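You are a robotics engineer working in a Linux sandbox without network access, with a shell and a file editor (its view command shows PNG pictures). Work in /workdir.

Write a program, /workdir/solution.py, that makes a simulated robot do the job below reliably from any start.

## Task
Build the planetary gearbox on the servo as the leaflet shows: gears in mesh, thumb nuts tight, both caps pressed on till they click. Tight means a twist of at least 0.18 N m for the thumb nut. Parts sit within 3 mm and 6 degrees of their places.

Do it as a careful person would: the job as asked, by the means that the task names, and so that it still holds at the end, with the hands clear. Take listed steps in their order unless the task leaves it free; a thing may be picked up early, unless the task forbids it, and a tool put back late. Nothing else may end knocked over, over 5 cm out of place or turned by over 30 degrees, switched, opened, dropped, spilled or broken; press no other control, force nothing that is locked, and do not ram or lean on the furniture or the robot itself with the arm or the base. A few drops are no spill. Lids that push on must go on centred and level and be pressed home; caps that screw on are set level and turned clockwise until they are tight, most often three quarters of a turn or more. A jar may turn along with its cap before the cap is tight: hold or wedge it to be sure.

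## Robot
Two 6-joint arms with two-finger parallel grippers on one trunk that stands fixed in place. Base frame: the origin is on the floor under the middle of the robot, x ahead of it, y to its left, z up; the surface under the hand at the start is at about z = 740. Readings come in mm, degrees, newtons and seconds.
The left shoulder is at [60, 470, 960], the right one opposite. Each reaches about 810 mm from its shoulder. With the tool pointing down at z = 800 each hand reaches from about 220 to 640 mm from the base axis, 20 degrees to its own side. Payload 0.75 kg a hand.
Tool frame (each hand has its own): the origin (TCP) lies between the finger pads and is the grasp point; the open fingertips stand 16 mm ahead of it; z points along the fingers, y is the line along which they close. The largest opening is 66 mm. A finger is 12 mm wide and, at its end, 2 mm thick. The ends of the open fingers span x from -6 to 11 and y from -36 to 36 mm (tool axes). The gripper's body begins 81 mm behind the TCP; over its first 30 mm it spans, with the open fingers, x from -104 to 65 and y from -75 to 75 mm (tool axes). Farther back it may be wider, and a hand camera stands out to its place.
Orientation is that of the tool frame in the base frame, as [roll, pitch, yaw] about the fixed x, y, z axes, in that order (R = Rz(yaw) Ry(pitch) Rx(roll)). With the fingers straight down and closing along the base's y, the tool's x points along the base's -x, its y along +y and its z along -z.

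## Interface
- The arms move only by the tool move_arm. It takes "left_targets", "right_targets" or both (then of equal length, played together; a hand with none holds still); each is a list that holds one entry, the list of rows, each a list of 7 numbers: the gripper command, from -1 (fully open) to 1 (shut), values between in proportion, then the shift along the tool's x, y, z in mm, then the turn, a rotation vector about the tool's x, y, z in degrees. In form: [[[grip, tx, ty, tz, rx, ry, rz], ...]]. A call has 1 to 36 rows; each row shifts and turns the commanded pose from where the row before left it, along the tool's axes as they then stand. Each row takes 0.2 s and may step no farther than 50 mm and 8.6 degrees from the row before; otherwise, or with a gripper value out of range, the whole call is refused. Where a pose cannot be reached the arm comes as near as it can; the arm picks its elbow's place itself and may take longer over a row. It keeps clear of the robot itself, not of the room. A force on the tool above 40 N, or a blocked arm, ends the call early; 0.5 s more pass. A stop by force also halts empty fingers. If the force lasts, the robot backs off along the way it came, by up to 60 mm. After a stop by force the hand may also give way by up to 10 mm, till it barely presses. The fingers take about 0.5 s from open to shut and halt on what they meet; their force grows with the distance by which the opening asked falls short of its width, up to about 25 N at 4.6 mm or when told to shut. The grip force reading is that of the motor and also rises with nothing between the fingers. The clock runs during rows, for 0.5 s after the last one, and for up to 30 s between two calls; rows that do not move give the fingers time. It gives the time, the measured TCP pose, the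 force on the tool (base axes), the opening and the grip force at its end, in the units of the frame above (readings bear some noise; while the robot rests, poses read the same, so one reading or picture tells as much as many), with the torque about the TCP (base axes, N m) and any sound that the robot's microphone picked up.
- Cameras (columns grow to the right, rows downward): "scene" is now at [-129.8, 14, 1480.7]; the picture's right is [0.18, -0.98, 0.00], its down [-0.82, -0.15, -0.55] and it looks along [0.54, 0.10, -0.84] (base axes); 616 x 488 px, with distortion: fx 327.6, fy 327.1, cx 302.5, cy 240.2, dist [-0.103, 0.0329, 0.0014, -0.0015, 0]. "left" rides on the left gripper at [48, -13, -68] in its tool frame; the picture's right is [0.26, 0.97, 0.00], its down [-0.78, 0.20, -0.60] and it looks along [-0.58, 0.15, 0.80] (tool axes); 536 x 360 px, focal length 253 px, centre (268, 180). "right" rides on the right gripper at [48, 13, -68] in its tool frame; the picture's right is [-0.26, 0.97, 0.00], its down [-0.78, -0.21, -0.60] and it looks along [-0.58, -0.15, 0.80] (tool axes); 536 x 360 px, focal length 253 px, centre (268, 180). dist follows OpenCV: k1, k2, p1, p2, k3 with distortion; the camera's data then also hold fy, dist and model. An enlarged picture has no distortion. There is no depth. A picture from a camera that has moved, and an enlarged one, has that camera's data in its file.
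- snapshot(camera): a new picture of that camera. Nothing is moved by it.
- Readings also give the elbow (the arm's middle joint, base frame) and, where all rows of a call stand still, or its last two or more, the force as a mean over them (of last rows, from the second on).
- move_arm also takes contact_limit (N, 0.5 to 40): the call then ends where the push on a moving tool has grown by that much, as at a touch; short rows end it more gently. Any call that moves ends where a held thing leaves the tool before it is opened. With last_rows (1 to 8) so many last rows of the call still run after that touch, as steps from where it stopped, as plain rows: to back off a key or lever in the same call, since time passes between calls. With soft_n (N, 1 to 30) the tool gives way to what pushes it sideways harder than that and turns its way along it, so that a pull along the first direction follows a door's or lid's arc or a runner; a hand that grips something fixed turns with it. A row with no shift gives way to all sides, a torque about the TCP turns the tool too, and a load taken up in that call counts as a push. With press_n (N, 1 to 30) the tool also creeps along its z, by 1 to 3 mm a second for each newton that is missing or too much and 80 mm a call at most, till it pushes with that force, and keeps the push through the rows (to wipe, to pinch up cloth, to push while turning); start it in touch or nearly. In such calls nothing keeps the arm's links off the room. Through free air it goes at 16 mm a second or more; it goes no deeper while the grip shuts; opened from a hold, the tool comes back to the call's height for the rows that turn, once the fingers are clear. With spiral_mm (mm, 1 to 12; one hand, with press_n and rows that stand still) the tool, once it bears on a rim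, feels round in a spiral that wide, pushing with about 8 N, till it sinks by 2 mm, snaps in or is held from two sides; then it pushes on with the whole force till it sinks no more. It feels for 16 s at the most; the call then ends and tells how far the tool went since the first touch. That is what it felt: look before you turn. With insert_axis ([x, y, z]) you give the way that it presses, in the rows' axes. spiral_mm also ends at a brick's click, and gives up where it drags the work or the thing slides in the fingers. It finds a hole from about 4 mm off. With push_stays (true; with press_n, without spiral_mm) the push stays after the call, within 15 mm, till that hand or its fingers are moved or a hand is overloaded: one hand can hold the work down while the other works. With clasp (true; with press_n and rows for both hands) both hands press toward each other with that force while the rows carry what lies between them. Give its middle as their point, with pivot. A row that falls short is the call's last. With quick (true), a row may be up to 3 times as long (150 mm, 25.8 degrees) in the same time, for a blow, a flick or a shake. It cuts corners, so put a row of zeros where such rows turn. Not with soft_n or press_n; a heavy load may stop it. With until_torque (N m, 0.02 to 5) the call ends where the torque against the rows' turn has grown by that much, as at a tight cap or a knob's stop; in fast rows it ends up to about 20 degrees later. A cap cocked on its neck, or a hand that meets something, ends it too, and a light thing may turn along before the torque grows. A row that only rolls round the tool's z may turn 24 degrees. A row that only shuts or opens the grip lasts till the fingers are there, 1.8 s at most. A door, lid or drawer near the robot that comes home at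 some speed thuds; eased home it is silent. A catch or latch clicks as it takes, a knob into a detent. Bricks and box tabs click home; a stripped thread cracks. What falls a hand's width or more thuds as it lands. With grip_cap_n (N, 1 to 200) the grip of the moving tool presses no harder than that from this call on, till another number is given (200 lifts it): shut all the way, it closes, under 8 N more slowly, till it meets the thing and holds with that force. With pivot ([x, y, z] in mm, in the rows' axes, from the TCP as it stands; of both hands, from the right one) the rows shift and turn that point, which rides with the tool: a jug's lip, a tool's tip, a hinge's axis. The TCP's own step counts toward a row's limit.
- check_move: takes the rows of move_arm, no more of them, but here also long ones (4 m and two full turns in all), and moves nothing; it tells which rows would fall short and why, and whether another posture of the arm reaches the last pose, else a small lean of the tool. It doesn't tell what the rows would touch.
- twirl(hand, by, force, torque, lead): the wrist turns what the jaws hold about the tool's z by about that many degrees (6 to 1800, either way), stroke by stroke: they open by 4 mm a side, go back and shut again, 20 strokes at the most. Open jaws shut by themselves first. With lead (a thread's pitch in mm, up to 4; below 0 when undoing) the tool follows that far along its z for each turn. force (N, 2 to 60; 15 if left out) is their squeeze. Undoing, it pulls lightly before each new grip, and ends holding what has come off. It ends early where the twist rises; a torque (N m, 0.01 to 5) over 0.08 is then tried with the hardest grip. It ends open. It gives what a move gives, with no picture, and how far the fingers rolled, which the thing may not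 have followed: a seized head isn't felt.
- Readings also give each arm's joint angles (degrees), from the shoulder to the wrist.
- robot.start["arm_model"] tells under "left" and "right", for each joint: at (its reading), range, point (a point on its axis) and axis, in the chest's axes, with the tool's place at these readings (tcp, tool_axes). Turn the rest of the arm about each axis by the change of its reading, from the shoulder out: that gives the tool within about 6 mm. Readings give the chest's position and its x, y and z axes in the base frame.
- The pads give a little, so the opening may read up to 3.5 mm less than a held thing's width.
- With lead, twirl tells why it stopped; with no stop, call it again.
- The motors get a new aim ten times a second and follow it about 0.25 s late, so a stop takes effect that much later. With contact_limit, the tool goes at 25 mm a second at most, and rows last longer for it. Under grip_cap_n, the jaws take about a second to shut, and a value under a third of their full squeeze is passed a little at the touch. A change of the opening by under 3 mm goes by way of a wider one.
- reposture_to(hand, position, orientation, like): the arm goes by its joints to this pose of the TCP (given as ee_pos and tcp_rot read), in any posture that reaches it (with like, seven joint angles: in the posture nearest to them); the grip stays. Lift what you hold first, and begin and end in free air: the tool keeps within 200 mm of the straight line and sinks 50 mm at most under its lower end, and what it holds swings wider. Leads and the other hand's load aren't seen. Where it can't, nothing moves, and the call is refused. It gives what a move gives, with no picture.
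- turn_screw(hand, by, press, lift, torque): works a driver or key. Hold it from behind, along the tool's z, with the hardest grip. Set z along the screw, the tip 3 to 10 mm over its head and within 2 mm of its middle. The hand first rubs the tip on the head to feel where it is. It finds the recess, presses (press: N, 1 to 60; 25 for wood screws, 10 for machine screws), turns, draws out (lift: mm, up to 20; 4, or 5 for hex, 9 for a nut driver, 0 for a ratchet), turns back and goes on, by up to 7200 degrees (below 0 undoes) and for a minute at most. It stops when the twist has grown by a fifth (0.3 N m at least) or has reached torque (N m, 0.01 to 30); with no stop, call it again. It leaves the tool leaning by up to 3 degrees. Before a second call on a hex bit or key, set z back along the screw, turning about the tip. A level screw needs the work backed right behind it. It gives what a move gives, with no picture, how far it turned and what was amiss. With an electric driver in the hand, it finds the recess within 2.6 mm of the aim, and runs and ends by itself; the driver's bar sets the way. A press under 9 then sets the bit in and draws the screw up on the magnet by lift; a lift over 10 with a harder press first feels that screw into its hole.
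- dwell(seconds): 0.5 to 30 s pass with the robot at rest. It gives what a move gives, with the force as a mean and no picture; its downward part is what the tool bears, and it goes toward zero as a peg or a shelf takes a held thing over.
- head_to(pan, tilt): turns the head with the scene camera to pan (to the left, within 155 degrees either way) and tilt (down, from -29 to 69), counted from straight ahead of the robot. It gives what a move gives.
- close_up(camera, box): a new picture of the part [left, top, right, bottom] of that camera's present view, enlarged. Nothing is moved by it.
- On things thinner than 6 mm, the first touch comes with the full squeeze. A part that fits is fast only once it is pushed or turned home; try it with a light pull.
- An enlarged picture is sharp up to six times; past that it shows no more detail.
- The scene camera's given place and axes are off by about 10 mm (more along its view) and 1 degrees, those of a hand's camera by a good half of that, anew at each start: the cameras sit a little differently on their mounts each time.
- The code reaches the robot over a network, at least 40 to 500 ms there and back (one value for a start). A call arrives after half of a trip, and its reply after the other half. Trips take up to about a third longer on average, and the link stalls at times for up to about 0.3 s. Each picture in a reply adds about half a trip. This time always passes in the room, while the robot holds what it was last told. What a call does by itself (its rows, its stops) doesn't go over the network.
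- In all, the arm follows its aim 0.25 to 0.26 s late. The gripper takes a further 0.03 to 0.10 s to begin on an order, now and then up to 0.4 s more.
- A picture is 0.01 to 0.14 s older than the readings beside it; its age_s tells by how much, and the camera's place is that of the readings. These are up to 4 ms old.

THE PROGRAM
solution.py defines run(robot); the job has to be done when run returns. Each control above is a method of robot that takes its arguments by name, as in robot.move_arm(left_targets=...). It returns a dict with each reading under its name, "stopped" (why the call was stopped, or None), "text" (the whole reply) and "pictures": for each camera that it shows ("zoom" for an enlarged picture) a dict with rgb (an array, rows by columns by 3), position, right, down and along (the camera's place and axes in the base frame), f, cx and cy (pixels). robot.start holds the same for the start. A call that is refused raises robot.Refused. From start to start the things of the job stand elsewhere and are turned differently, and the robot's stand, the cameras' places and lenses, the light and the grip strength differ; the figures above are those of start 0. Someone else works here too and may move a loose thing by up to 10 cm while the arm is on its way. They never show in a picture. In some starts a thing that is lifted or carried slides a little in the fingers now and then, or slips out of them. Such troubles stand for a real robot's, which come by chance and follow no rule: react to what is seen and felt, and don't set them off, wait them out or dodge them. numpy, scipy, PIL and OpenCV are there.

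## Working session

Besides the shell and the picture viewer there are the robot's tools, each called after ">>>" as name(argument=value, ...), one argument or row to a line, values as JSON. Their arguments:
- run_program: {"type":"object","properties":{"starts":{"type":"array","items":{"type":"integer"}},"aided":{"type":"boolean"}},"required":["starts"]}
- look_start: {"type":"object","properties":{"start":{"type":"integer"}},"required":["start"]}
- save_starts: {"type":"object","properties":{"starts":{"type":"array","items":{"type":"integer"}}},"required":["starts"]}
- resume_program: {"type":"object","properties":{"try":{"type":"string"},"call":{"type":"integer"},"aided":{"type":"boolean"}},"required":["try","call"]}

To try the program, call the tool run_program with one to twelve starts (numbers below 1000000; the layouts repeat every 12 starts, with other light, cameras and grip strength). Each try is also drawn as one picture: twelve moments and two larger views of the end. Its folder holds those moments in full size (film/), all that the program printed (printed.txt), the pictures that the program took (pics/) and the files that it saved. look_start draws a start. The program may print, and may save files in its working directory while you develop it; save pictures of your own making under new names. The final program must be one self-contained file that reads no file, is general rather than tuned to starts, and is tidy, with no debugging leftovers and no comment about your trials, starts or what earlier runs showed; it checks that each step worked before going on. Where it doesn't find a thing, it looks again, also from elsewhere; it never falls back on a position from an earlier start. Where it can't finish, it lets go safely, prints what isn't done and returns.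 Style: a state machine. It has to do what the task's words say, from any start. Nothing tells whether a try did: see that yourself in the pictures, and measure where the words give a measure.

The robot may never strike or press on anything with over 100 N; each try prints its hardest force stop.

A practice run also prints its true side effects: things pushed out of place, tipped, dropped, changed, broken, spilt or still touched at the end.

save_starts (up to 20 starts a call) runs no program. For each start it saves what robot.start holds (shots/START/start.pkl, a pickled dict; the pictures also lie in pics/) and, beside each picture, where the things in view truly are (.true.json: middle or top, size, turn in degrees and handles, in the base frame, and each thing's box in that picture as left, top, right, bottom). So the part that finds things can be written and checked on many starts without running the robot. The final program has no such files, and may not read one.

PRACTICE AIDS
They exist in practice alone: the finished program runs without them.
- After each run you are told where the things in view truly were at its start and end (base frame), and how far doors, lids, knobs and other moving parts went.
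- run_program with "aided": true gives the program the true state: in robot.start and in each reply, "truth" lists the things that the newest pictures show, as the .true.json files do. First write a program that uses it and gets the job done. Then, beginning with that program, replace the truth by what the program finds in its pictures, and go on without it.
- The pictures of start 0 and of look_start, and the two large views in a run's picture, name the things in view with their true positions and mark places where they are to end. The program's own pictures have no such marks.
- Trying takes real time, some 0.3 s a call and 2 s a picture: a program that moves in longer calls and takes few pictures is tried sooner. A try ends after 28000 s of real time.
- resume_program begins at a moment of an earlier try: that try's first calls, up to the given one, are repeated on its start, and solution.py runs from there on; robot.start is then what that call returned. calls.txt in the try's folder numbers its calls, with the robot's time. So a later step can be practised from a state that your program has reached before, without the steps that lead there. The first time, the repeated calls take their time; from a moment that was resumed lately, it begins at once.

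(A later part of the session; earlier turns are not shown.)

>>> run_program(
  starts=[204,205,206,207,208,209,210,211,212,213,214,215],
)

```text
start 204: the program ran to its end; ended at 1377 s after 794 calls; force stops 0; side effects: none; picture: runs/032_start204/film.png
truly, at the start (base frame, mm): gearbox servo middle [540.0, 120.0, 794.0], turned -90.0 degrees; ring gear middle [594.0, 287.0, 758.0], turned -74.0 degrees; flanged bush middle [575.0, 384.0, 760.0], turned 61.0 degrees; planet gear middle [661.0, 434.0, 760.0], turned 39.0 degrees; flanged bush middle [401.0, 38.0, 760.0], turned 143.0 degrees; planet gear middle [503.0, 389.0, 760.0], turned -86.0 degrees; flanged bush middle [419.0, 191.0, 760.0], turned 179.0 degrees; planet gear middle [301.0, 177.0, 751.0], turned 35.0 degrees; sun gear middle [331.0, 268.0, 755.0], turned 149.0 degrees; spacer sleeve middle [334.0, -185.0, 755.0], turned -152.0 degrees; spacer sleeve middle [324.0, 46.0, 755.0], turned 76.0 degrees; spacer sleeve middle [405.0, -172.0, 764.0], turned -119.0 degrees; gearbox cover middle [609.0, -134.0, 760.0], turned -93.0 degrees; magnet cap middle [354.0, 209.0, 747.0], turned -4.0 degrees; thumb nut middle [481.0, 308.0, 756.0], turned 139.0 degrees; thumb nut middle [348.0, -44.0, 747.0], turned 89.0 degrees
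truly, at the end (base frame, mm): gearbox servo middle [528.0, 140.0, 794.0], turned -93.0 degrees; ring gear middle [528.0, 141.0, 802.0], turned -61.0 degrees; flanged bush middle [514.0, 167.0, 808.0], turned -170.0 degrees; planet gear middle [512.0, 114.0, 809.0], turned -169.0 degrees; flanged bush middle [558.0, 138.0, 808.0], turned -153.0 degrees; planet gear middle [514.0, 166.0, 809.0], turned 40.0 degrees; flanged bush middle [512.0, 115.0, 808.0], turned 131.0 degrees; planet gear middle [558.0, 137.0, 809.0], turned 87.0 degrees; sun gear middle [528.0, 140.0, 813.0], turned 124.0 degrees; spacer sleeve middle [563.0, 193.0, 808.0], turned 10.0 degrees; spacer sleeve middle [556.0, 83.0, 808.0], turned 69.0 degrees; gearbox cover middle [529.0, 141.0, 834.0], turned -94.0 degrees; magnet cap middle [528.0, 140.0, 836.0], turned -85.0 degrees; thumb nut middle [464.0, 144.0, 834.0], turned -159.0 degrees; thumb nut middle [563.0, 193.0, 834.0], turned -112.0 degrees; thumb nut middle [557.0, 83.0, 834.0], turned 151.0 degrees
ring gear on: -0.4 mm from its seat
flanged bush on: +1.3 mm from its seat
flanged bush on: +0.7 mm from its seat
flanged bush on: +0.5 mm from its seat
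planet gear on: +0.4 mm from its seat
planet gear on: +0.0 mm from its seat
planet gear on: +0.5 mm from its seat
sun gear on: +0.3 mm from its seat
magnet cap on: -0.0 mm from its seat, clicked
spacer sleeve on: -1.2 mm from its seat
spacer sleeve on: -1.1 mm from its seat
spacer sleeve on: -0.9 mm from its seat
cover on: -1.8 mm from its seat
thumb nut on: it bore 0.32 N m
thumb nut on: it bore 0.26 N m
thumb nut on: it bore 0.35 N m
encoder cap on: -1.0 mm from its seat, clicked

start 205: the program ran to its end; ended at 1904 s after 1078 calls; force stops 0; side effects: none; picture: runs/032_start205/film.png
truly, at the start (base frame, mm): gearbox servo middle [550.0, 120.0, 794.0], turned -88.0 degrees; ring gear middle [613.0, 290.0, 758.0], turned -88.0 degrees; flanged bush middle [650.0, 62.0, 760.0], turned -20.0 degrees; planet gear middle [661.0, 121.0, 760.0], turned 75.0 degrees; flanged bush middle [521.0, 391.0, 760.0], turned -155.0 degrees; planet gear middle [524.0, 301.0, 760.0], turned 173.0 degrees; flanged bush middle [414.0, 167.0, 760.0], turned 44.0 degrees; planet gear middle [279.0, 234.0, 751.0], turned 69.0 degrees; sun gear middle [337.0, 65.0, 755.0], turned 112.0 degrees; spacer sleeve middle [499.0, -121.0, 764.0], turned -79.0 degrees; spacer sleeve middle [542.0, -188.0, 764.0], turned -125.0 degrees; spacer sleeve middle [268.0, 33.0, 755.0], turned -91.0 degrees; gearbox cover middle [610.0, -66.0, 760.0], turned -88.0 degrees; magnet cap middle [351.0, 438.0, 747.0], turned 27.0 degrees; thumb nut middle [415.0, 0.0, 756.0], turned -25.0 degrees; thumb nut middle [368.0, 244.0, 747.0], turned 134.0 degrees
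truly, at the end (base frame, mm): gearbox servo middle [522.0, 148.0, 794.0], turned -89.0 degrees; ring gear middle [522.0, 148.0, 802.0], turned -90.0 degrees; flanged bush middle [507.0, 122.0, 808.0], turned -37.0 degrees; planet gear middle [506.0, 123.0, 809.0], turned -37.0 degrees; flanged bush middle [552.0, 149.0, 808.0], turned -145.0 degrees; planet gear middle [507.0, 175.0, 809.0], turned 51.0 degrees; flanged bush middle [507.0, 174.0, 808.0], turned 141.0 degrees; planet gear middle [552.0, 150.0, 809.0], turned 125.0 degrees; sun gear middle [522.0, 148.0, 813.0], turned 108.0 degrees; spacer sleeve middle [555.0, 94.0, 808.0], turned 113.0 degrees; spacer sleeve middle [458.0, 147.0, 808.0], turned -38.0 degrees; spacer sleeve middle [553.0, 204.0, 808.0], turned -42.0 degrees; gearbox cover middle [522.0, 149.0, 834.0], turned -89.0 degrees; magnet cap middle [522.0, 148.0, 836.0], turned -26.0 degrees; thumb nut middle [458.0, 148.0, 834.0], turned 43.0 degrees; thumb nut middle [554.0, 93.0, 834.0], turned -154.0 degrees
ring gear on: -0.6 mm from its seat
flanged bush on: +1.7 mm from its seat
flanged bush on: +0.9 mm from its seat
flanged bush on: +0.0 mm from its seat
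planet gear on: +0.3 mm from its seat
planet gear on: +0.3 mm from its seat
planet gear on: +0.2 mm from its seat
sun gear on: +0.5 mm from its seat
magnet cap on: +0.1 mm from its seat, clicked
spacer sleeve on: -1.0 mm from its seat
spacer sleeve on: -1.2 mm from its seat
spacer sleeve on: -1.6 mm from its seat
cover on: -1.9 mm from its seat
thumb nut on: it bore 0.28 N m
thumb nut on: it bore 0.26 N m
thumb nut on: it bore 0.21 N m
encoder cap on: -0.7 mm from its seat, clicked

start 206: the program ran to its end; ended at 1707 s after 961 calls; force stops 0; side effects: none; picture: runs/032_start206/film.png
truly, at the start (base frame, mm): gearbox servo middle [540.0, 120.0, 794.0], turned -90.0 degrees; ring gear middle [591.0, 311.0, 758.0], turned 89.0 degrees; flanged bush middle [484.0, 446.0, 751.0], turned -133.0 degrees; planet gear middle [585.0, 443.0, 757.0], turned -170.0 degrees; flanged bush middle [414.0, 353.0, 760.0], turned -137.0 degrees; planet gear middle [326.0, 362.0, 751.0], turned -137.0 degrees; flanged bush middle [271.0, 353.0, 751.0], turned -27.0 degrees; planet gear middle [483.0, 357.0, 760.0], turned 161.0 degrees; sun gear middle [386.0, 188.0, 760.0], turned 74.0 degrees; spacer sleeve middle [474.0, -208.0, 755.0], turned 129.0 degrees; spacer sleeve middle [639.0, 88.0, 764.0], turned 75.0 degrees; spacer sleeve middle [320.0, -5.0, 755.0], turned 150.0 degrees; gearbox cover middle [595.0, -67.0, 760.0], turned -90.0 degrees; magnet cap middle [657.0, 215.0, 756.0], turned -179.0 degrees; thumb nut middle [298.0, 115.0, 747.0], turned -138.0 degrees; thumb nut middle [388.0, -243.0, 747.0], turned -36.0 degrees
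truly, at the end (base frame, mm): gearbox servo middle [519.0, 148.0, 794.0], turned -103.0 degrees; ring gear middle [519.0, 148.0, 802.0], turned 87.0 degrees; flanged bush middle [498.0, 126.0, 808.0], turned 8.0 degrees; planet gear middle [498.0, 126.0, 809.0], turned 123.0 degrees; flanged bush middle [548.0, 141.0, 808.0], turned -134.0 degrees; planet gear middle [510.0, 176.0, 809.0], turned 2.0 degrees; flanged bush middle [510.0, 176.0, 808.0], turned 152.0 degrees; planet gear middle [547.0, 141.0, 809.0], turned 152.0 degrees; sun gear middle [518.0, 148.0, 813.0], turned 77.0 degrees; spacer sleeve middle [562.0, 195.0, 808.0], turned 138.0 degrees; spacer sleeve middle [537.0, 86.0, 808.0], turned 117.0 degrees; spacer sleeve middle [456.0, 162.0, 808.0], turned -113.0 degrees; gearbox cover middle [518.0, 149.0, 834.0], turned 17.0 degrees; magnet cap middle [519.0, 148.0, 836.0], turned 128.0 degrees; thumb nut middle [456.0, 162.0, 834.0], turned -104.0 degrees; thumb nut middle [537.0, 87.0, 834.0], turned 115.0 degrees
ring gear on: -0.5 mm from its seat
flanged bush on: +1.9 mm from its seat
flanged bush on: -0.3 mm from its seat
flanged bush on: +0.4 mm from its seat
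planet gear on: +0.6 mm from its seat
planet gear on: +0.3 mm from its seat
planet gear on: -0.1 mm from its seat
sun gear on: +0.7 mm from its seat
magnet cap on: -0.9 mm from its seat, clicked
spacer sleeve on: -1.5 mm from its seat
spacer sleeve on: -1.0 mm from its seat
spacer sleeve on: -1.5 mm from its seat
cover on: -1.6 mm from its seat
thumb nut on: it bore 0.20 N m
thumb nut on: it bore 0.25 N m
thumb nut on: it bore 0.33 N m
encoder cap on: -0.8 mm from its seat, clicked

start 207: the program ran to its end; ended at 1344 s after 787 calls; force stops 0; side effects: none; picture: runs/032_start207/film.png
truly, at the start (base frame, mm): gearbox servo middle [501.0, 115.0, 794.0], turned 8.0 degrees; ring gear middle [533.0, 299.0, 758.0], turned -131.0 degrees; flanged bush middle [284.0, 306.0, 751.0], turned 44.0 degrees; planet gear middle [607.0, 429.0, 760.0], turned -47.0 degrees; flanged bush middle [324.0, 143.0, 751.0], turned -53.0 degrees; planet gear middle [656.0, 160.0, 760.0], turned -117.0 degrees; flanged bush middle [407.0, 392.0, 760.0], turned 160.0 degrees; planet gear middle [757.0, 404.0, 751.0], turned 73.0 degrees; sun gear middle [422.0, 311.0, 764.0], turned 111.0 degrees; spacer sleeve middle [343.0, 306.0, 755.0], turned -160.0 degrees; spacer sleeve middle [617.0, 65.0, 764.0], turned -152.0 degrees; spacer sleeve middle [547.0, -172.0, 764.0], turned -32.0 degrees; gearbox cover middle [605.0, -64.0, 760.0], turned -8.0 degrees; magnet cap middle [510.0, 429.0, 756.0], turned 0.0 degrees; thumb nut middle [346.0, 235.0, 747.0], turned 28.0 degrees; thumb nut middle [605.0, -180.0, 756.0], turned -18.0 degrees
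truly, at the end (base frame, mm): gearbox servo middle [495.0, 122.0, 794.0], turned 11.0 degrees; ring gear middle [494.0, 122.0, 802.0], turned -132.0 degrees; flanged bush middle [523.0, 112.0, 808.0], turned 78.0 degrees; planet gear middle [488.0, 151.0, 809.0], turned -14.0 degrees; flanged bush middle [472.0, 102.0, 808.0], turned 168.0 degrees; planet gear middle [472.0, 102.0, 809.0], turned 137.0 degrees; flanged bush middle [489.0, 151.0, 808.0], turned -87.0 degrees; planet gear middle [523.0, 113.0, 809.0], turned 76.0 degrees; sun gear middle [495.0, 122.0, 813.0], turned 112.0 degrees; spacer sleeve middle [435.0, 142.0, 808.0], turned -149.0 degrees; spacer sleeve middle [543.0, 163.0, 808.0], turned 81.0 degrees; spacer sleeve middle [508.0, 59.0, 808.0], turned 159.0 degrees; gearbox cover middle [495.0, 122.0, 834.0], turned 12.0 degrees; thumb nut middle [434.0, 142.0, 834.0], turned 35.0 degrees; thumb nut middle [543.0, 164.0, 834.0], turned -143.0 degrees; thumb nut middle [508.0, 59.0, 834.0], turned -178.0 degrees
ring gear on: -0.3 mm from its seat
flanged bush on: -0.5 mm from its seat
flanged bush on: +0.4 mm from its seat
flanged bush on: +2.0 mm from its seat
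planet gear on: +0.2 mm from its seat
planet gear on: +0.5 mm from its seat
planet gear on: -0.1 mm from its seat
sun gear on: +0.4 mm from its seat
magnet cap on: -0.6 mm from its seat, clicked
spacer sleeve on: -0.6 mm from its seat
spacer sleeve on: -1.2 mm from its seat
spacer sleeve on: -0.9 mm from its seat
cover on: -1.5 mm from its seat
thumb nut on: it bore 0.35 N m
thumb nut on: it bore 0.31 N m
thumb nut on: it bore 0.26 N m
encoder cap on: -4.6 mm from its seat, clicked

start 208: the program ran to its end; ended at 1486 s after 840 calls; force stops 0; side effects: none; picture: runs/032_start208/film.png
truly, at the start (base frame, mm): gearbox servo middle [540.0, 120.0, 794.0], turned -90.0 degrees; ring gear middle [536.0, 368.0, 758.0], turned 152.0 degrees; flanged bush middle [320.0, 189.0, 751.0], turned -115.0 degrees; planet gear middle [412.0, 285.0, 760.0], turned -147.0 degrees; flanged bush middle [387.0, 60.0, 751.0], turned -160.0 degrees; planet gear middle [657.0, 116.0, 760.0], turned 73.0 degrees; flanged bush middle [347.0, 104.0, 751.0], turned 168.0 degrees; planet gear middle [730.0, 417.0, 751.0], turned 175.0 degrees; sun gear middle [272.0, 183.0, 755.0], turned 165.0 degrees; spacer sleeve middle [381.0, 228.0, 747.0], turned 97.0 degrees; spacer sleeve middle [307.0, -98.0, 755.0], turned 137.0 degrees; spacer sleeve middle [350.0, -173.0, 755.0], turned -140.0 degrees; gearbox cover middle [609.0, -51.0, 760.0], turned 92.0 degrees; magnet cap middle [421.0, 414.0, 756.0], turned 96.0 degrees; thumb nut middle [546.0, -172.0, 756.0], turned 94.0 degrees; thumb nut middle [298.0, 130.0, 747.0], turned 26.0 degrees
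truly, at the end (base frame, mm): gearbox servo middle [518.0, 150.0, 794.0], turned -87.0 degrees; ring gear middle [518.0, 149.0, 802.0], turned 161.0 degrees; flanged bush middle [505.0, 123.0, 808.0], turned 125.0 degrees; planet gear middle [503.0, 175.0, 809.0], turned 22.0 degrees; flanged bush middle [502.0, 175.0, 808.0], turned 22.0 degrees; planet gear middle [506.0, 123.0, 809.0], turned 35.0 degrees; flanged bush middle [548.0, 152.0, 808.0], turned -114.0 degrees; planet gear middle [548.0, 152.0, 809.0], turned -174.0 degrees; sun gear middle [518.0, 150.0, 813.0], turned -99.0 degrees; spacer sleeve middle [455.0, 146.0, 808.0], turned 154.0 degrees; spacer sleeve middle [553.0, 96.0, 808.0], turned -23.0 degrees; spacer sleeve middle [547.0, 206.0, 808.0], turned 177.0 degrees; gearbox cover middle [518.0, 150.0, 834.0], turned -87.0 degrees; magnet cap middle [518.0, 150.0, 836.0], turned 48.0 degrees; thumb nut middle [547.0, 207.0, 834.0], turned -66.0 degrees; thumb nut middle [454.0, 146.0, 834.0], turned 98.0 degrees
ring gear on: -0.7 mm from its seat
flanged bush on: +0.0 mm from its seat
flanged bush on: -0.6 mm from its seat
flanged bush on: +2.1 mm from its seat
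planet gear on: +0.1 mm from its seat
planet gear on: +0.5 mm from its seat
planet gear on: +0.1 mm from its seat
sun gear on: +0.8 mm from its seat
magnet cap on: -0.5 mm from its seat, clicked
spacer sleeve on: -0.9 mm from its seat
spacer sleeve on: -1.0 mm from its seat
spacer sleeve on: -0.8 mm from its seat
cover on: -2.4 mm from its seat
thumb nut on: it bore 0.23 N m
thumb nut on: it bore 0.26 N m
thumb nut on: it bore 0.22 N m
encoder cap on: -1.2 mm from its seat, clicked

start 209: the program ran to its end; ended at 1629 s after 882 calls; force stops 0; side effects: none; picture: runs/032_start209/film.png
truly, at the start (base frame, mm): gearbox servo middle [540.0, 120.0, 794.0], turned -90.0 degrees; ring gear middle [607.0, 300.0, 758.0], turned -170.0 degrees; flanged bush middle [639.0, 51.0, 760.0], turned -177.0 degrees; planet gear middle [481.0, 366.0, 760.0], turned 78.0 degrees; flanged bush middle [343.0, 29.0, 751.0], turned 141.0 degrees; planet gear middle [570.0, 397.0, 760.0], turned -90.0 degrees; flanged bush middle [318.0, 300.0, 751.0], turned 136.0 degrees; planet gear middle [461.0, 432.0, 760.0], turned 34.0 degrees; sun gear middle [668.0, 198.0, 764.0], turned 169.0 degrees; spacer sleeve middle [304.0, 58.0, 755.0], turned -135.0 degrees; spacer sleeve middle [308.0, 124.0, 755.0], turned 83.0 degrees; spacer sleeve middle [497.0, -48.0, 764.0], turned -120.0 degrees; gearbox cover middle [595.0, -67.0, 760.0], turned -90.0 degrees; magnet cap middle [332.0, 414.0, 747.0], turned -102.0 degrees; thumb nut middle [428.0, -34.0, 756.0], turned 173.0 degrees; thumb nut middle [346.0, 178.0, 747.0], turned -66.0 degrees
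truly, at the end (base frame, mm): gearbox servo middle [522.0, 142.0, 794.0], turned -95.0 degrees; ring gear middle [521.0, 142.0, 802.0], turned -169.0 degrees; flanged bush middle [505.0, 117.0, 808.0], turned 142.0 degrees; planet gear middle [508.0, 169.0, 809.0], turned -150.0 degrees; flanged bush middle [509.0, 169.0, 808.0], turned -60.0 degrees; planet gear middle [551.0, 139.0, 809.0], turned -91.0 degrees; flanged bush middle [552.0, 139.0, 808.0], turned 166.0 degrees; planet gear middle [504.0, 118.0, 809.0], turned -151.0 degrees; sun gear middle [522.0, 142.0, 813.0], turned 126.0 degrees; spacer sleeve middle [558.0, 195.0, 808.0], turned 161.0 degrees; spacer sleeve middle [458.0, 147.0, 808.0], turned 132.0 degrees; spacer sleeve middle [549.0, 84.0, 808.0], turned 67.0 degrees; gearbox cover middle [522.0, 142.0, 834.0], turned -95.0 degrees; magnet cap middle [522.0, 142.0, 836.0], turned -156.0 degrees; thumb nut middle [549.0, 84.0, 834.0], turned -36.0 degrees; thumb nut middle [458.0, 147.0, 834.0], turned -38.0 degrees
ring gear on: -0.8 mm from its seat
flanged bush on: +2.3 mm from its seat
flanged bush on: +0.8 mm from its seat
flanged bush on: +0.1 mm from its seat
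planet gear on: +0.6 mm from its seat
planet gear on: +0.2 mm from its seat
planet gear on: +0.8 mm from its seat
sun gear on: +0.5 mm from its seat
magnet cap on: -0.1 mm from its seat, clicked
spacer sleeve on: -1.3 mm from its seat
spacer sleeve on: -1.3 mm from its seat
spacer sleeve on: -1.3 mm from its seat
cover on: -1.7 mm from its seat
thumb nut on: it bore 0.23 N m
thumb nut on: it bore 0.29 N m
thumb nut on: it bore 0.26 N m
encoder cap on: -0.6 mm from its seat, clicked

start 210: the program ran to its end; ended at 1493 s after 885 calls; force stops 0; side effects: none; picture: runs/032_start210/film.png
truly, at the start (base frame, mm): gearbox servo middle [530.0, 112.0, 794.0], turned -91.0 degrees; ring gear middle [600.0, 278.0, 758.0], turned -91.0 degrees; flanged bush middle [395.0, 443.0, 751.0], turned 104.0 degrees; planet gear middle [765.0, 431.0, 751.0], turned 128.0 degrees; flanged bush middle [274.0, -2.0, 751.0], turned -162.0 degrees; planet gear middle [438.0, 411.0, 760.0], turned -90.0 degrees; flanged bush middle [511.0, 353.0, 760.0], turned -15.0 degrees; planet gear middle [408.0, 187.0, 760.0], turned 18.0 degrees; sun gear middle [309.0, 174.0, 755.0], turned -167.0 degrees; spacer sleeve middle [420.0, -131.0, 764.0], turned -21.0 degrees; spacer sleeve middle [645.0, 145.0, 764.0], turned 128.0 degrees; spacer sleeve middle [653.0, 26.0, 764.0], turned -125.0 degrees; gearbox cover middle [575.0, -124.0, 760.0], turned 4.0 degrees; magnet cap middle [476.0, 366.0, 756.0], turned 16.0 degrees; thumb nut middle [311.0, -128.0, 747.0], turned -19.0 degrees; thumb nut middle [452.0, -2.0, 756.0], turned -114.0 degrees
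truly, at the end (base frame, mm): gearbox servo middle [521.0, 132.0, 794.0], turned -104.0 degrees; ring gear middle [521.0, 132.0, 802.0], turned -97.0 degrees; flanged bush middle [501.0, 111.0, 808.0], turned -68.0 degrees; planet gear middle [501.0, 111.0, 809.0], turned 53.0 degrees; planet gear middle [551.0, 125.0, 809.0], turned -97.0 degrees; flanged bush middle [513.0, 161.0, 808.0], turned 95.0 degrees; planet gear middle [513.0, 160.0, 809.0], turned 143.0 degrees; sun gear middle [521.0, 132.0, 813.0], turned 174.0 degrees; spacer sleeve middle [460.0, 147.0, 808.0], turned 40.0 degrees; spacer sleeve middle [539.0, 71.0, 808.0], turned -92.0 degrees; spacer sleeve middle [566.0, 178.0, 808.0], turned -140.0 degrees; gearbox cover middle [522.0, 131.0, 834.0], turned 16.0 degrees; magnet cap middle [521.0, 132.0, 836.0], turned -44.0 degrees; thumb nut middle [459.0, 147.0, 834.0], turned 50.0 degrees; thumb nut middle [539.0, 70.0, 834.0], turned 2.0 degrees; thumb nut middle [566.0, 178.0, 834.0], turned -155.0 degrees
ring gear on: -0.6 mm from its seat
flanged bush on: +1.5 mm from its seat
flanged bush on: -0.2 mm from its seat
flanged bush on: +0.5 mm from its seat
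planet gear on: +0.1 mm from its seat
planet gear on: +0.4 mm from its seat
planet gear on: +0.7 mm from its seat
sun gear on: +0.8 mm from its seat
magnet cap on: -0.1 mm from its seat, clicked
spacer sleeve on: -1.0 mm from its seat
spacer sleeve on: -0.6 mm from its seat
spacer sleeve on: -1.3 mm from its seat
cover on: -1.1 mm from its seat
thumb nut on: it bore 0.18 N m
thumb nut on: it bore 0.21 N m
thumb nut on: it bore 0.26 N m
encoder cap on: -0.9 mm from its seat, clicked

start 211: the program ran to its end; ended at 653 s after 384 calls; force stops 0; side effects: gb planet2 is still touched; picture: runs/032_start211/film.png
truly, at the start (base frame, mm): gearbox servo middle [483.0, 138.0, 794.0], turned 90.0 degrees; ring gear middle [558.0, 296.0, 758.0], turned 173.0 degrees; planet gear middle [618.0, 414.0, 760.0], turned -46.0 degrees; flanged bush middle [676.0, 196.0, 760.0], turned 96.0 degrees; planet gear middle [682.0, 445.0, 756.0], turned 90.0 degrees; flanged bush middle [674.0, 61.0, 760.0], turned -57.0 degrees; planet gear middle [343.0, 207.0, 751.0], turned 16.0 degrees; sun gear middle [357.0, 281.0, 755.0], turned 53.0 degrees; spacer sleeve middle [476.0, 308.0, 764.0], turned -174.0 degrees; spacer sleeve middle [444.0, -94.0, 764.0], turned -33.0 degrees; spacer sleeve middle [376.0, 1.0, 755.0], turned -12.0 degrees; gearbox cover middle [610.0, -73.0, 760.0], turned -90.0 degrees; magnet cap middle [296.0, 294.0, 747.0], turned -132.0 degrees; thumb nut middle [581.0, -207.0, 752.0], turned -174.0 degrees; thumb nut middle [323.0, -148.0, 747.0], turned 1.0 degrees; thumb nut middle [303.0, -4.0, 747.0], turned 101.0 degrees
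truly, at the end (base frame, mm): gearbox servo middle [465.0, 276.0, 794.0], turned 75.0 degrees; ring gear middle [465.0, 277.0, 802.0], turned 166.0 degrees; flanged bush middle [450.0, 283.0, 818.0], turned -97.0 degrees; planet gear middle [486.0, 296.0, 809.0], turned 12.0 degrees; flanged bush middle [486.0, 297.0, 808.0], turned 174.0 degrees; planet gear middle [679.0, 450.0, 756.0], turned 81.0 degrees; flanged bush middle [472.0, 247.0, 808.0], turned -84.0 degrees; planet gear middle [438.0, 282.0, 883.0], turned 177.0 degrees; sun gear middle [357.0, 281.0, 755.0], turned 53.0 degrees; spacer sleeve middle [469.0, 388.0, 764.0], turned -158.0 degrees; spacer sleeve middle [440.0, -89.0, 764.0], turned -32.0 degrees; spacer sleeve middle [376.0, 1.0, 755.0], turned -12.0 degrees; gearbox cover middle [606.0, -66.0, 760.0], turned -90.0 degrees; magnet cap middle [296.0, 294.0, 747.0], turned -132.0 degrees; thumb nut middle [581.0, -207.0, 752.0], turned -174.0 degrees; thumb nut middle [323.0, -148.0, 747.0], turned 1.0 degrees
ring gear on: -1.1 mm from its seat
flanged bush on: -1.0 mm from its seat
flanged bush on: -0.1 mm from its seat
flanged bush on: +1.4 mm from its seat
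planet gear on: +0.9 mm from its seat
Not done: there is no clear way for the hand
Not done: there is no place for the planet gear
Not done: one planet gear is not fitted
Not done: one planet gear is not fitted
Not done: one sun gear is not fitted
Not done: one magnet cap is not fitted
Not done: one spacer sleeve is not fitted
Not done: one spacer sleeve is not fitted
Not done: one spacer sleeve is not fitted
Not done: one cover is not fitted
Not done: one thumb nut is not fitted
Not done: one thumb nut is not fitted
Not done: one thumb nut is not fitted
Not done: one encoder cap is not fitted

start 212: the program ran to its end; ended at 2013 s after 962 calls; force stops 0; side effects: none; picture: runs/032_start212/film.png
truly, at the start (base frame, mm): gearbox servo middle [540.0, 120.0, 794.0], turned -90.0 degrees; ring gear middle [608.0, 288.0, 758.0], turned -90.0 degrees; flanged bush middle [429.0, -38.0, 760.0], turned -156.0 degrees; planet gear middle [319.0, 307.0, 751.0], turned 124.0 degrees; flanged bush middle [285.0, 154.0, 751.0], turned -152.0 degrees; planet gear middle [695.0, 447.0, 751.0], turned -100.0 degrees; flanged bush middle [387.0, 289.0, 751.0], turned -107.0 degrees; planet gear middle [632.0, 433.0, 760.0], turned 108.0 degrees; sun gear middle [429.0, 105.0, 764.0], turned 122.0 degrees; spacer sleeve middle [387.0, 215.0, 755.0], turned 5.0 degrees; spacer sleeve middle [647.0, 125.0, 764.0], turned 48.0 degrees; spacer sleeve middle [376.0, -25.0, 755.0], turned 54.0 degrees; gearbox cover middle [595.0, -67.0, 760.0], turned -90.0 degrees; magnet cap middle [575.0, 397.0, 756.0], turned -64.0 degrees; thumb nut middle [432.0, 43.0, 756.0], turned 102.0 degrees; thumb nut middle [347.0, 103.0, 747.0], turned -115.0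 degrees
truly, at the end (base frame, mm): gearbox servo middle [519.0, 147.0, 794.0], turned -101.0 degrees; ring gear middle [518.0, 146.0, 802.0], turned -102.0 degrees; flanged bush middle [509.0, 175.0, 808.0], turned 40.0 degrees; planet gear middle [548.0, 142.0, 809.0], turned 145.0 degrees; flanged bush middle [499.0, 124.0, 808.0], turned -126.0 degrees; planet gear middle [500.0, 124.0, 809.0], turned -126.0 degrees; flanged bush middle [548.0, 141.0, 808.0], turned -95.0 degrees; planet gear middle [510.0, 175.0, 809.0], turned 131.0 degrees; sun gear middle [518.0, 147.0, 813.0], turned 155.0 degrees; spacer sleeve middle [561.0, 195.0, 808.0], turned -116.0 degrees; spacer sleeve middle [540.0, 86.0, 808.0], turned -171.0 degrees; spacer sleeve middle [456.0, 159.0, 808.0], turned 99.0 degrees; gearbox cover middle [519.0, 146.0, 834.0], turned 139.0 degrees; magnet cap middle [519.0, 147.0, 836.0], turned -126.0 degrees; thumb nut middle [456.0, 159.0, 834.0], turned 157.0 degrees; thumb nut middle [561.0, 195.0, 834.0], turned 74.0 degrees
ring gear on: -0.7 mm from its seat
flanged bush on: +0.8 mm from its seat
flanged bush on: -0.5 mm from its seat
flanged bush on: -0.1 mm from its seat
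planet gear on: +0.1 mm from its seat
planet gear on: -0.1 mm from its seat
planet gear on: +0.2 mm from its seat
sun gear on: +0.6 mm from its seat
magnet cap on: -0.2 mm from its seat, clicked
spacer sleeve on: +0.3 mm from its seat
spacer sleeve on: -0.6 mm from its seat
spacer sleeve on: -0.8 mm from its seat
cover on: -1.8 mm from its seat
thumb nut on: it bore 0.19 N m
thumb nut on: it bore 0.22 N m
thumb nut on: it bore 0.21 N m
encoder cap on: -1.4 mm from its seat, clicked

start 213: the program ran to its end; ended at 1553 s after 895 calls; force stops 0; side effects: none; picture: runs/032_start213/film.png
truly, at the start (base frame, mm): gearbox servo middle [540.0, 120.0, 794.0], turned -90.0 degrees; ring gear middle [590.0, 295.0, 758.0], turned -179.0 degrees; flanged bush middle [413.0, 207.0, 760.0], turned -13.0 degrees; planet gear middle [666.0, 424.0, 760.0], turned -166.0 degrees; flanged bush middle [345.0, 212.0, 751.0], turned -106.0 degrees; planet gear middle [559.0, 433.0, 760.0], turned -1.0 degrees; planet gear middle [405.0, 445.0, 757.0], turned -91.0 degrees; sun gear middle [311.0, 277.0, 755.0], turned 99.0 degrees; spacer sleeve middle [391.0, -199.0, 755.0], turned 137.0 degrees; spacer sleeve middle [677.0, 91.0, 764.0], turned 166.0 degrees; spacer sleeve middle [391.0, 5.0, 755.0], turned 15.0 degrees; gearbox cover middle [595.0, -67.0, 760.0], turned -90.0 degrees; magnet cap middle [470.0, 281.0, 756.0], turned -21.0 degrees; thumb nut middle [331.0, 91.0, 747.0], turned -180.0 degrees; thumb nut middle [358.0, -47.0, 747.0], turned 116.0 degrees; thumb nut middle [418.0, 101.0, 756.0], turned -168.0 degrees
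truly, at the end (base frame, mm): gearbox servo middle [512.0, 135.0, 794.0], turned -95.0 degrees; ring gear middle [512.0, 136.0, 802.0], turned 144.0 degrees; flanged bush middle [499.0, 162.0, 808.0], turned 121.0 degrees; planet gear middle [496.0, 110.0, 809.0], turned 62.0 degrees; planet gear middle [542.0, 132.0, 809.0], turned -73.0 degrees; flanged bush middle [495.0, 111.0, 808.0], turned 32.0 degrees; planet gear middle [499.0, 162.0, 809.0], turned -31.0 degrees; sun gear middle [512.0, 136.0, 813.0], turned 70.0 degrees; spacer sleeve middle [539.0, 77.0, 808.0], turned -28.0 degrees; spacer sleeve middle [449.0, 141.0, 808.0], turned 96.0 degrees; spacer sleeve middle [549.0, 188.0, 808.0], turned -57.0 degrees; gearbox cover middle [512.0, 135.0, 834.0], turned 144.0 degrees; magnet cap middle [512.0, 135.0, 836.0], turned -16.0 degrees; thumb nut middle [549.0, 188.0, 834.0], turned -67.0 degrees; thumb nut middle [539.0, 77.0, 834.0], turned -108.0 degrees; thumb nut middle [448.0, 141.0, 834.0], turned -162.0 degrees
ring gear on: -0.5 mm from its seat
flanged bush on: +2.5 mm from its seat
flanged bush on: +1.8 mm from its seat
flanged bush on: +0.4 mm from its seat
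planet gear on: +0.2 mm from its seat
planet gear on: +0.4 mm from its seat
planet gear on: -0.3 mm from its seat
sun gear on: +0.9 mm from its seat
magnet cap on: -1.7 mm from its seat, clicked
spacer sleeve on: -0.8 mm from its seat
spacer sleeve on: -1.0 mm from its seat
spacer sleeve on: -1.3 mm from its seat
cover on: -1.9 mm from its seat
thumb nut on: it bore 0.23 N m
thumb nut on: it bore 0.31 N m
thumb nut on: it bore 0.21 N m
encoder cap on: -2.1 mm from its seat, clicked

start 214: the program ran to its end; ended at 1810 s after 901 calls; force stops 0; side effects: none; picture: runs/032_start214/film.png
truly, at the start (base frame, mm): gearbox servo middle [540.0, 120.0, 794.0], turned -90.0 degrees; ring gear middle [608.0, 288.0, 758.0], turned -90.0 degrees; flanged bush middle [426.0, 418.0, 760.0], turned -123.0 degrees; planet gear middle [741.0, 426.0, 751.0], turned -98.0 degrees; flanged bush middle [469.0, -39.0, 760.0], turned 48.0 degrees; planet gear middle [421.0, 266.0, 760.0], turned 146.0 degrees; flanged bush middle [668.0, 111.0, 760.0], turned 67.0 degrees; planet gear middle [651.0, 198.0, 760.0], turned 153.0 degrees; sun gear middle [653.0, 392.0, 764.0], turned 40.0 degrees; spacer sleeve middle [424.0, -110.0, 764.0], turned 74.0 degrees; spacer sleeve middle [407.0, 86.0, 764.0], turned 87.0 degrees; spacer sleeve middle [312.0, -1.0, 755.0], turned -133.0 degrees; gearbox cover middle [595.0, -67.0, 760.0], turned -90.0 degrees; magnet cap middle [432.0, 319.0, 756.0], turned -43.0 degrees; thumb nut middle [348.0, 45.0, 747.0], turned 136.0 degrees; thumb nut middle [422.0, 193.0, 756.0], turned 137.0 degrees
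truly, at the end (base frame, mm): gearbox servo middle [522.0, 145.0, 794.0], turned -98.0 degrees; ring gear middle [521.0, 145.0, 802.0], turned -82.0 degrees; flanged bush middle [551.0, 140.0, 808.0], turned -123.0 degrees; planet gear middle [511.0, 172.0, 809.0], turned 28.0 degrees; flanged bush middle [511.0, 173.0, 808.0], turned -124.0 degrees; planet gear middle [551.0, 140.0, 809.0], turned 177.0 degrees; flanged bush middle [503.0, 121.0, 808.0], turned 27.0 degrees; planet gear middle [503.0, 121.0, 809.0], turned 57.0 degrees; sun gear middle [522.0, 145.0, 813.0], turned 90.0 degrees; spacer sleeve middle [545.0, 85.0, 808.0], turned -97.0 degrees; spacer sleeve middle [459.0, 154.0, 808.0], turned 171.0 degrees; spacer sleeve middle [561.0, 194.0, 808.0], turned 159.0 degrees; gearbox cover middle [521.0, 145.0, 834.0], turned 21.0 degrees; magnet cap middle [522.0, 145.0, 836.0], turned -102.0 degrees; thumb nut middle [562.0, 195.0, 834.0], turned -67.0 degrees; thumb nut middle [459.0, 154.0, 834.0], turned 140.0 degrees
ring gear on: -0.5 mm from its seat
flanged bush on: +1.3 mm from its seat
flanged bush on: -0.5 mm from its seat
flanged bush on: +0.7 mm from its seat
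planet gear on: +0.1 mm from its seat
planet gear on: -0.3 mm from its seat
planet gear on: +0.2 mm from its seat
sun gear on: +0.3 mm from its seat
magnet cap on: -0.3 mm from its seat, clicked
spacer sleeve on: -1.0 mm from its seat
spacer sleeve on: -1.6 mm from its seat
spacer sleeve on: -1.3 mm from its seat
cover on: -1.2 mm from its seat
thumb nut on: it bore 0.28 N m
thumb nut on: it bore 0.24 N m
thumb nut on: it bore 0.30 N m
encoder cap on: -0.6 mm from its seat, clicked

start 215: the program ran to its end; ended at 1729 s after 942 calls; force stops 0; side effects: none; picture: runs/032_start215/film.png
truly, at the start (base frame, mm): gearbox servo middle [540.0, 120.0, 794.0], turned -90.0 degrees; ring gear middle [608.0, 288.0, 758.0], turned -90.0 degrees; flanged bush middle [533.0, 6.0, 760.0], turned 17.0 degrees; planet gear middle [292.0, 244.0, 751.0], turned 129.0 degrees; flanged bush middle [355.0, 285.0, 751.0], turned -116.0 degrees; planet gear middle [498.0, 444.0, 757.0], turned -113.0 degrees; flanged bush middle [456.0, 298.0, 760.0], turned -49.0 degrees; planet gear middle [770.0, 369.0, 751.0], turned 88.0 degrees; sun gear middle [661.0, 137.0, 764.0], turned 79.0 degrees; spacer sleeve middle [370.0, -27.0, 755.0], turned -71.0 degrees; spacer sleeve middle [409.0, 185.0, 764.0], turned -11.0 degrees; spacer sleeve middle [366.0, 95.0, 755.0], turned 148.0 degrees; gearbox cover middle [607.0, -144.0, 760.0], turned 175.0 degrees; magnet cap middle [652.0, 208.0, 756.0], turned 45.0 degrees; thumb nut middle [481.0, -186.0, 756.0], turned 146.0 degrees; thumb nut middle [426.0, 90.0, 756.0], turned 144.0 degrees
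truly, at the end (base frame, mm): gearbox servo middle [528.0, 144.0, 794.0], turned -90.0 degrees; ring gear middle [527.0, 143.0, 802.0], turned -90.0 degrees; flanged bush middle [513.0, 117.0, 808.0], turned -50.0 degrees; planet gear middle [514.0, 117.0, 809.0], turned -172.0 degrees; flanged bush middle [558.0, 144.0, 808.0], turned -110.0 degrees; planet gear middle [514.0, 170.0, 809.0], turned 86.0 degrees; flanged bush middle [513.0, 170.0, 808.0], turned 176.0 degrees; planet gear middle [558.0, 145.0, 809.0], turned 10.0 degrees; sun gear middle [528.0, 143.0, 813.0], turned 72.0 degrees; spacer sleeve middle [560.0, 88.0, 808.0], turned 107.0 degrees; spacer sleeve middle [464.0, 143.0, 808.0], turned 4.0 degrees; spacer sleeve middle [560.0, 198.0, 808.0], turned 78.0 degrees; gearbox cover middle [528.0, 144.0, 834.0], turned 150.0 degrees; magnet cap middle [528.0, 144.0, 836.0], turned 16.0 degrees; thumb nut middle [560.0, 88.0, 834.0], turned -55.0 degrees; thumb nut middle [464.0, 144.0, 834.0], turned 93.0 degrees
ring gear on: -0.4 mm from its seat
flanged bush on: +2.5 mm from its seat
flanged bush on: -2.0 mm from its seat
flanged bush on: -0.1 mm from its seat
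planet gear on: +0.4 mm from its seat
planet gear on: -0.2 mm from its seat
planet gear on: +0.3 mm from its seat
sun gear on: +0.5 mm from its seat
magnet cap on: -0.4 mm from its seat, clicked
spacer sleeve on: -0.9 mm from its seat
spacer sleeve on: -1.0 mm from its seat
spacer sleeve on: -1.6 mm from its seat
cover on: -1.9 mm from its seat
thumb nut on: it bore 0.19 N m
thumb nut on: it bore 0.29 N m
thumb nut on: it bore 0.33 N m
encoder cap on: -0.7 mm from its seat, clicked
```

View /workdir/runs/032_start211/film.png

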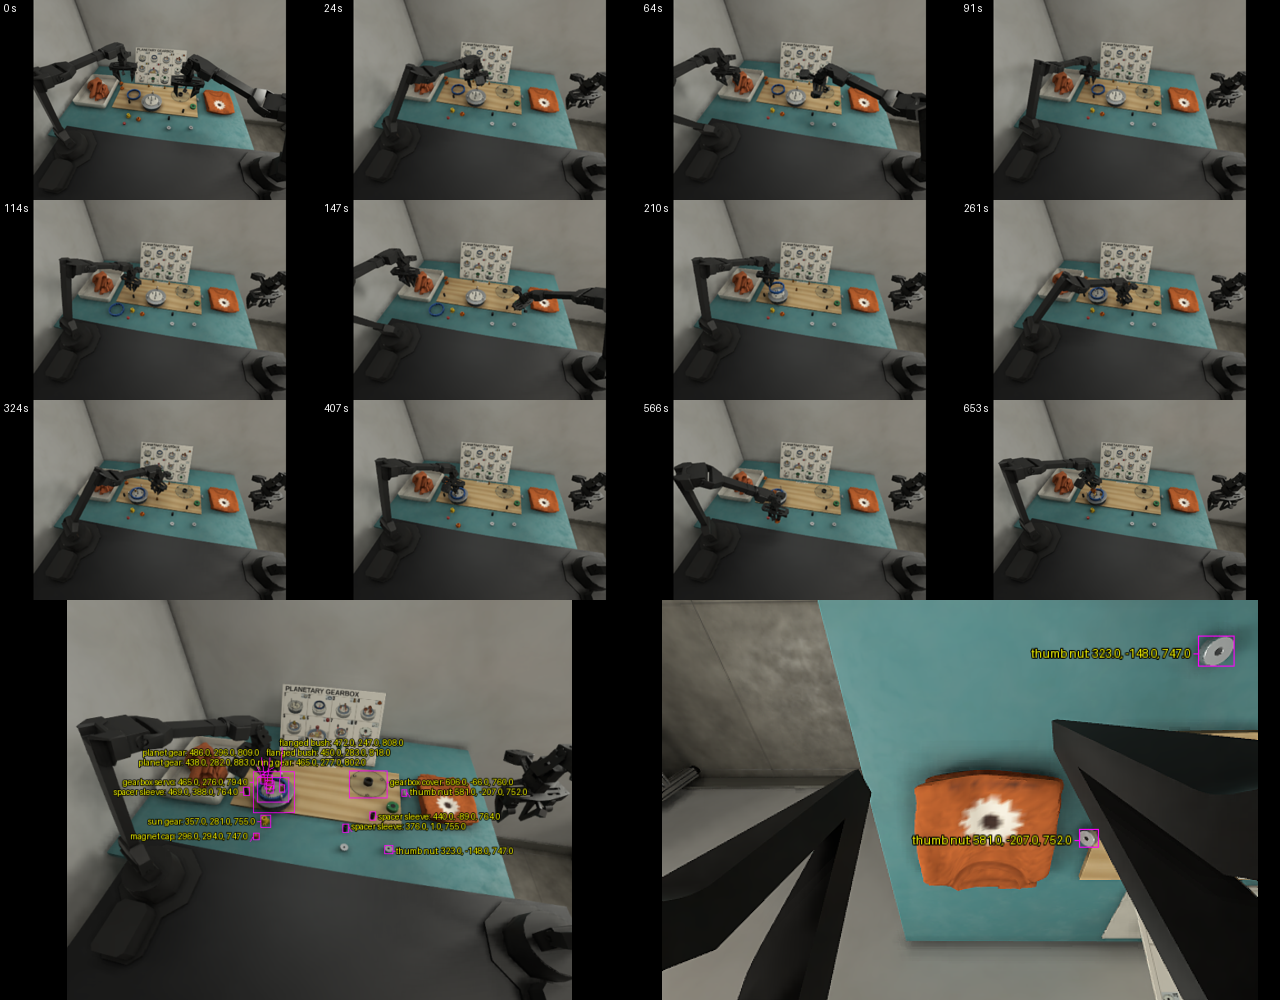

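View /workdir/runs/032_start207/film.png

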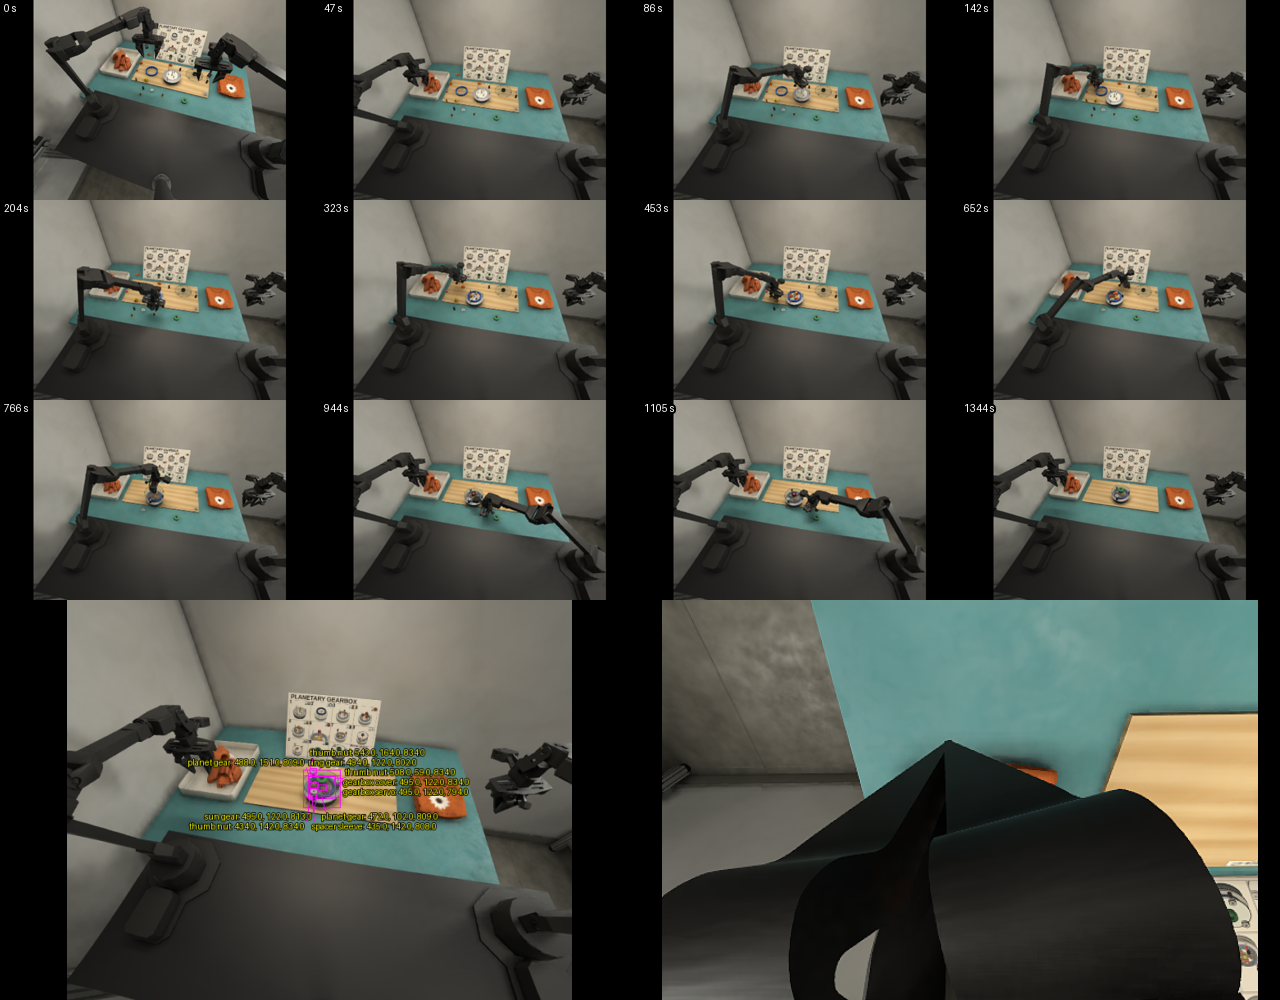

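```bash
cd /workdir/runs/032_start211; ls; ls pics | grep png | tr '\n' ' '; tail -60 calls.txt | cut -c1-150
```

```text
calls.txt
film
film.png
pics
printed.txt
solution.py
000_left.png 000_right.png 000_scene.png 003_zoom.png 005_zoom.png 010_zoom.png 012_zoom.png 016_scene.png 017_zoom.png 018_zoom.png 021_zoom.png 023_zoom.png 026_zoom.png 028_zoom.png 031_zoom.png 033_zoom.png 036_zoom.png 041_zoom.png 043_zoom.png 046_zoom.png 048_zoom.png 051_zoom.png 053_zoom.png 055_zoom.png 056_zoom.png 057_zoom.png 058_zoom.png 059_zoom.png 060_zoom.png 062_zoom.png 066_zoom.png 075_zoom.png 085_zoom.png 093_zoom.png 102_zoom.png 124_zoom.png 130_zoom.png 131_zoom.png 132_zoom.png 133_zoom.png 134_zoom.png 135_zoom.png 136_zoom.png 137_zoom.png 141_zoom.png 149_zoom.png 150_zoom.png 160_zoom.png 161_zoom.png 164_zoom.png 173_zoom.png 181_zoom.png 191_zoom.png 192_zoom.png 205_zoom.png 206_zoom.png 209_zoom.png 221_zoom.png 229_zoom.png 239_zoom.png 242_zoom.png 251_zoom.png 254_zoom.png 263_zoom.png 266_zoom.png 269_zoom.png 270_zoom.png 278_zoom.png 279_zoom.png 282_zoom.png 291_zoom.png 294_zoom.png 295_zoom.png 296_zoom.png 297_zoom.png 298_zoom.png 299_zoom.png 300_zoom.png 301_zoom.png 305_zoom.png 315_zoom.png 323_zoom.png 330_zoom.png 331_zoom.png 340_zoom.png 341_zoom.png 344_zoom.png 351_zoom.png 352_zoom.png 364_zoom.png 365_zoom.png 368_zoom.png 377_zoom.png 378_zoom.png 325 559.9 s move_arm
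326 562.0 s move_arm
327 563.4 s move_arm
328 565.6 s move_arm
329 566.5 s reposture_to
330 574.5 s move_arm
331 575.5 s move_arm
332 575.7 s close_up
333 576.3 s close_up
334 578.5 s move_arm
335 580.6 s move_arm
336 582.7 s move_arm
337 589.4 s move_arm
338 591.5 s move_arm
339 598.2 s move_arm
340 604.9 s move_arm
341 609.6 s move_arm
342 610.6 s move_arm
343 612.9 s move_arm
344 614.2 s move_arm
345 615.1 s move_arm
346 616.0 s reposture_to
347 617.0 s move_arm
348 618.3 s move_arm
349 619.1 s move_arm
350 620.0 s reposture_to
351 621.0 s move_arm
352 622.0 s move_arm
353 622.9 s move_arm
354 623.8 s reposture_to
355 624.8 s move_arm
356 625.8 s move_arm
357 626.7 s move_arm
358 627.6 s reposture_to
359 628.5 s move_arm
360 629.6 s move_arm
361 630.5 s move_arm
362 631.4 s reposture_to
363 632.3 s move_arm
364 633.5 s move_arm
365 634.4 s move_arm
366 635.3 s reposture_to
367 636.3 s move_arm
368 637.6 s move_arm
369 638.5 s move_arm
370 639.4 s reposture_to
371 640.3 s move_arm
372 641.6 s move_arm
373 642.5 s move_arm
374 643.4 s reposture_to
375 644.3 s move_arm
376 645.2 s move_arm
377 646.1 s reposture_to
378 647.0 s move_arm
379 647.9 s move_arm
380 648.8 s reposture_to
381 649.8 s move_arm
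382 650.6 s move_arm
383 651.5 s reposture_to
384 652.5 s move_arm
```

```bash
cd /workdir/dev; python3 - <<'E'
import cv2,glob,numpy as np
def m(fs,cols,sc,out):
    ims=[]
    for f in fs:
        im=cv2.resize(cv2.imread(f),(536,360)); cv2.putText(im,f.split('/')[-1][:3]+' '+f.split('/')[-3][-3:],(4,24),0,.9,(0,255,255),2); ims.append(cv2.resize(im,None,fx=sc,fy=sc,interpolation=cv2.INTER_AREA))
    while len(ims)%cols: ims.append(0*ims[0])
    cv2.imwrite(out,np.vstack([np.hstack(ims[i:i+cols]) for i in range(0,len(ims),cols)]))
R='/workdir/runs/032_start211/pics/'
m([R+'%03d_zoom.png'%n for n in (239,242,251,254,263,266,269,270,278,279,282,291,315,323,330,331,340,341,344,351,352,364,365,368,377,378)],6,.56,'/tmp/m.png')
E
sed -n 255,325p ../runs/032_start211/calls.txt | tr '\n' ';'
```

```text
255 442.7 s close_up;256 443.1 s close_up;257 444.1 s close_up;258 445.4 s close_up;259 446.8 s close_up;260 447.8 s close_up;261 448.7 s close_up;262 451.8 s reposture_to;263 456.6 s move_arm;264 456.8 s close_up;265 459.1 s move_arm;266 460.6 s move_arm;267 462.1 s move_arm;268 463.2 s move_arm;269 464.2 s move_arm;270 465.6 s move_arm;271 468.0 s move_arm;272 469.1 s reposture_to;273 473.4 s move_arm;274 473.5 s close_up;275 475.4 s move_arm;276 477.1 s move_arm;277 478.4 s move_arm;278 480.5 s move_arm;279 481.4 s reposture_to;280 484.5 s move_arm;281 484.7 s close_up;282 487.1 s move_arm;283 489.2 s move_arm;284 490.4 s move_arm;285 492.7 s move_arm;286 493.6 s reposture_to;287 499.1 s move_arm;288 499.3 s close_up;289 499.6 s close_up;290 502.2 s move_arm;291 504.3 s move_arm;292 506.4 s move_arm;293 508.5 s move_arm;294 510.1 s move_arm;295 511.4 s move_arm;296 513.3 s move_arm;297 513.4 s close_up;298 514.3 s close_up;299 515.7 s reposture_to;300 520.4 s move_arm;301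 520.6 s close_up;302 522.9 s move_arm;303 524.8 s move_arm;304 526.1 s move_arm;305 528.4 s move_arm;306 529.3 s reposture_to;307 533.6 s move_arm;308 533.8 s close_up;309 534.3 s close_up;310 536.4 s move_arm;311 537.7 s move_arm;312 538.8 s move_arm;313 540.1 s move_arm;314 541.1 s move_arm;315 543.2 s move_arm;316 545.3 s move_arm;317 547.4 s move_arm;318 548.7 s move_arm;319 550.6 s move_arm;320 550.8 s close_up;321 551.6 s close_up;322 553.3 s reposture_to;323 557.1 s move_arm;324 557.3 s close_up;325 559.9 s move_arm;
```

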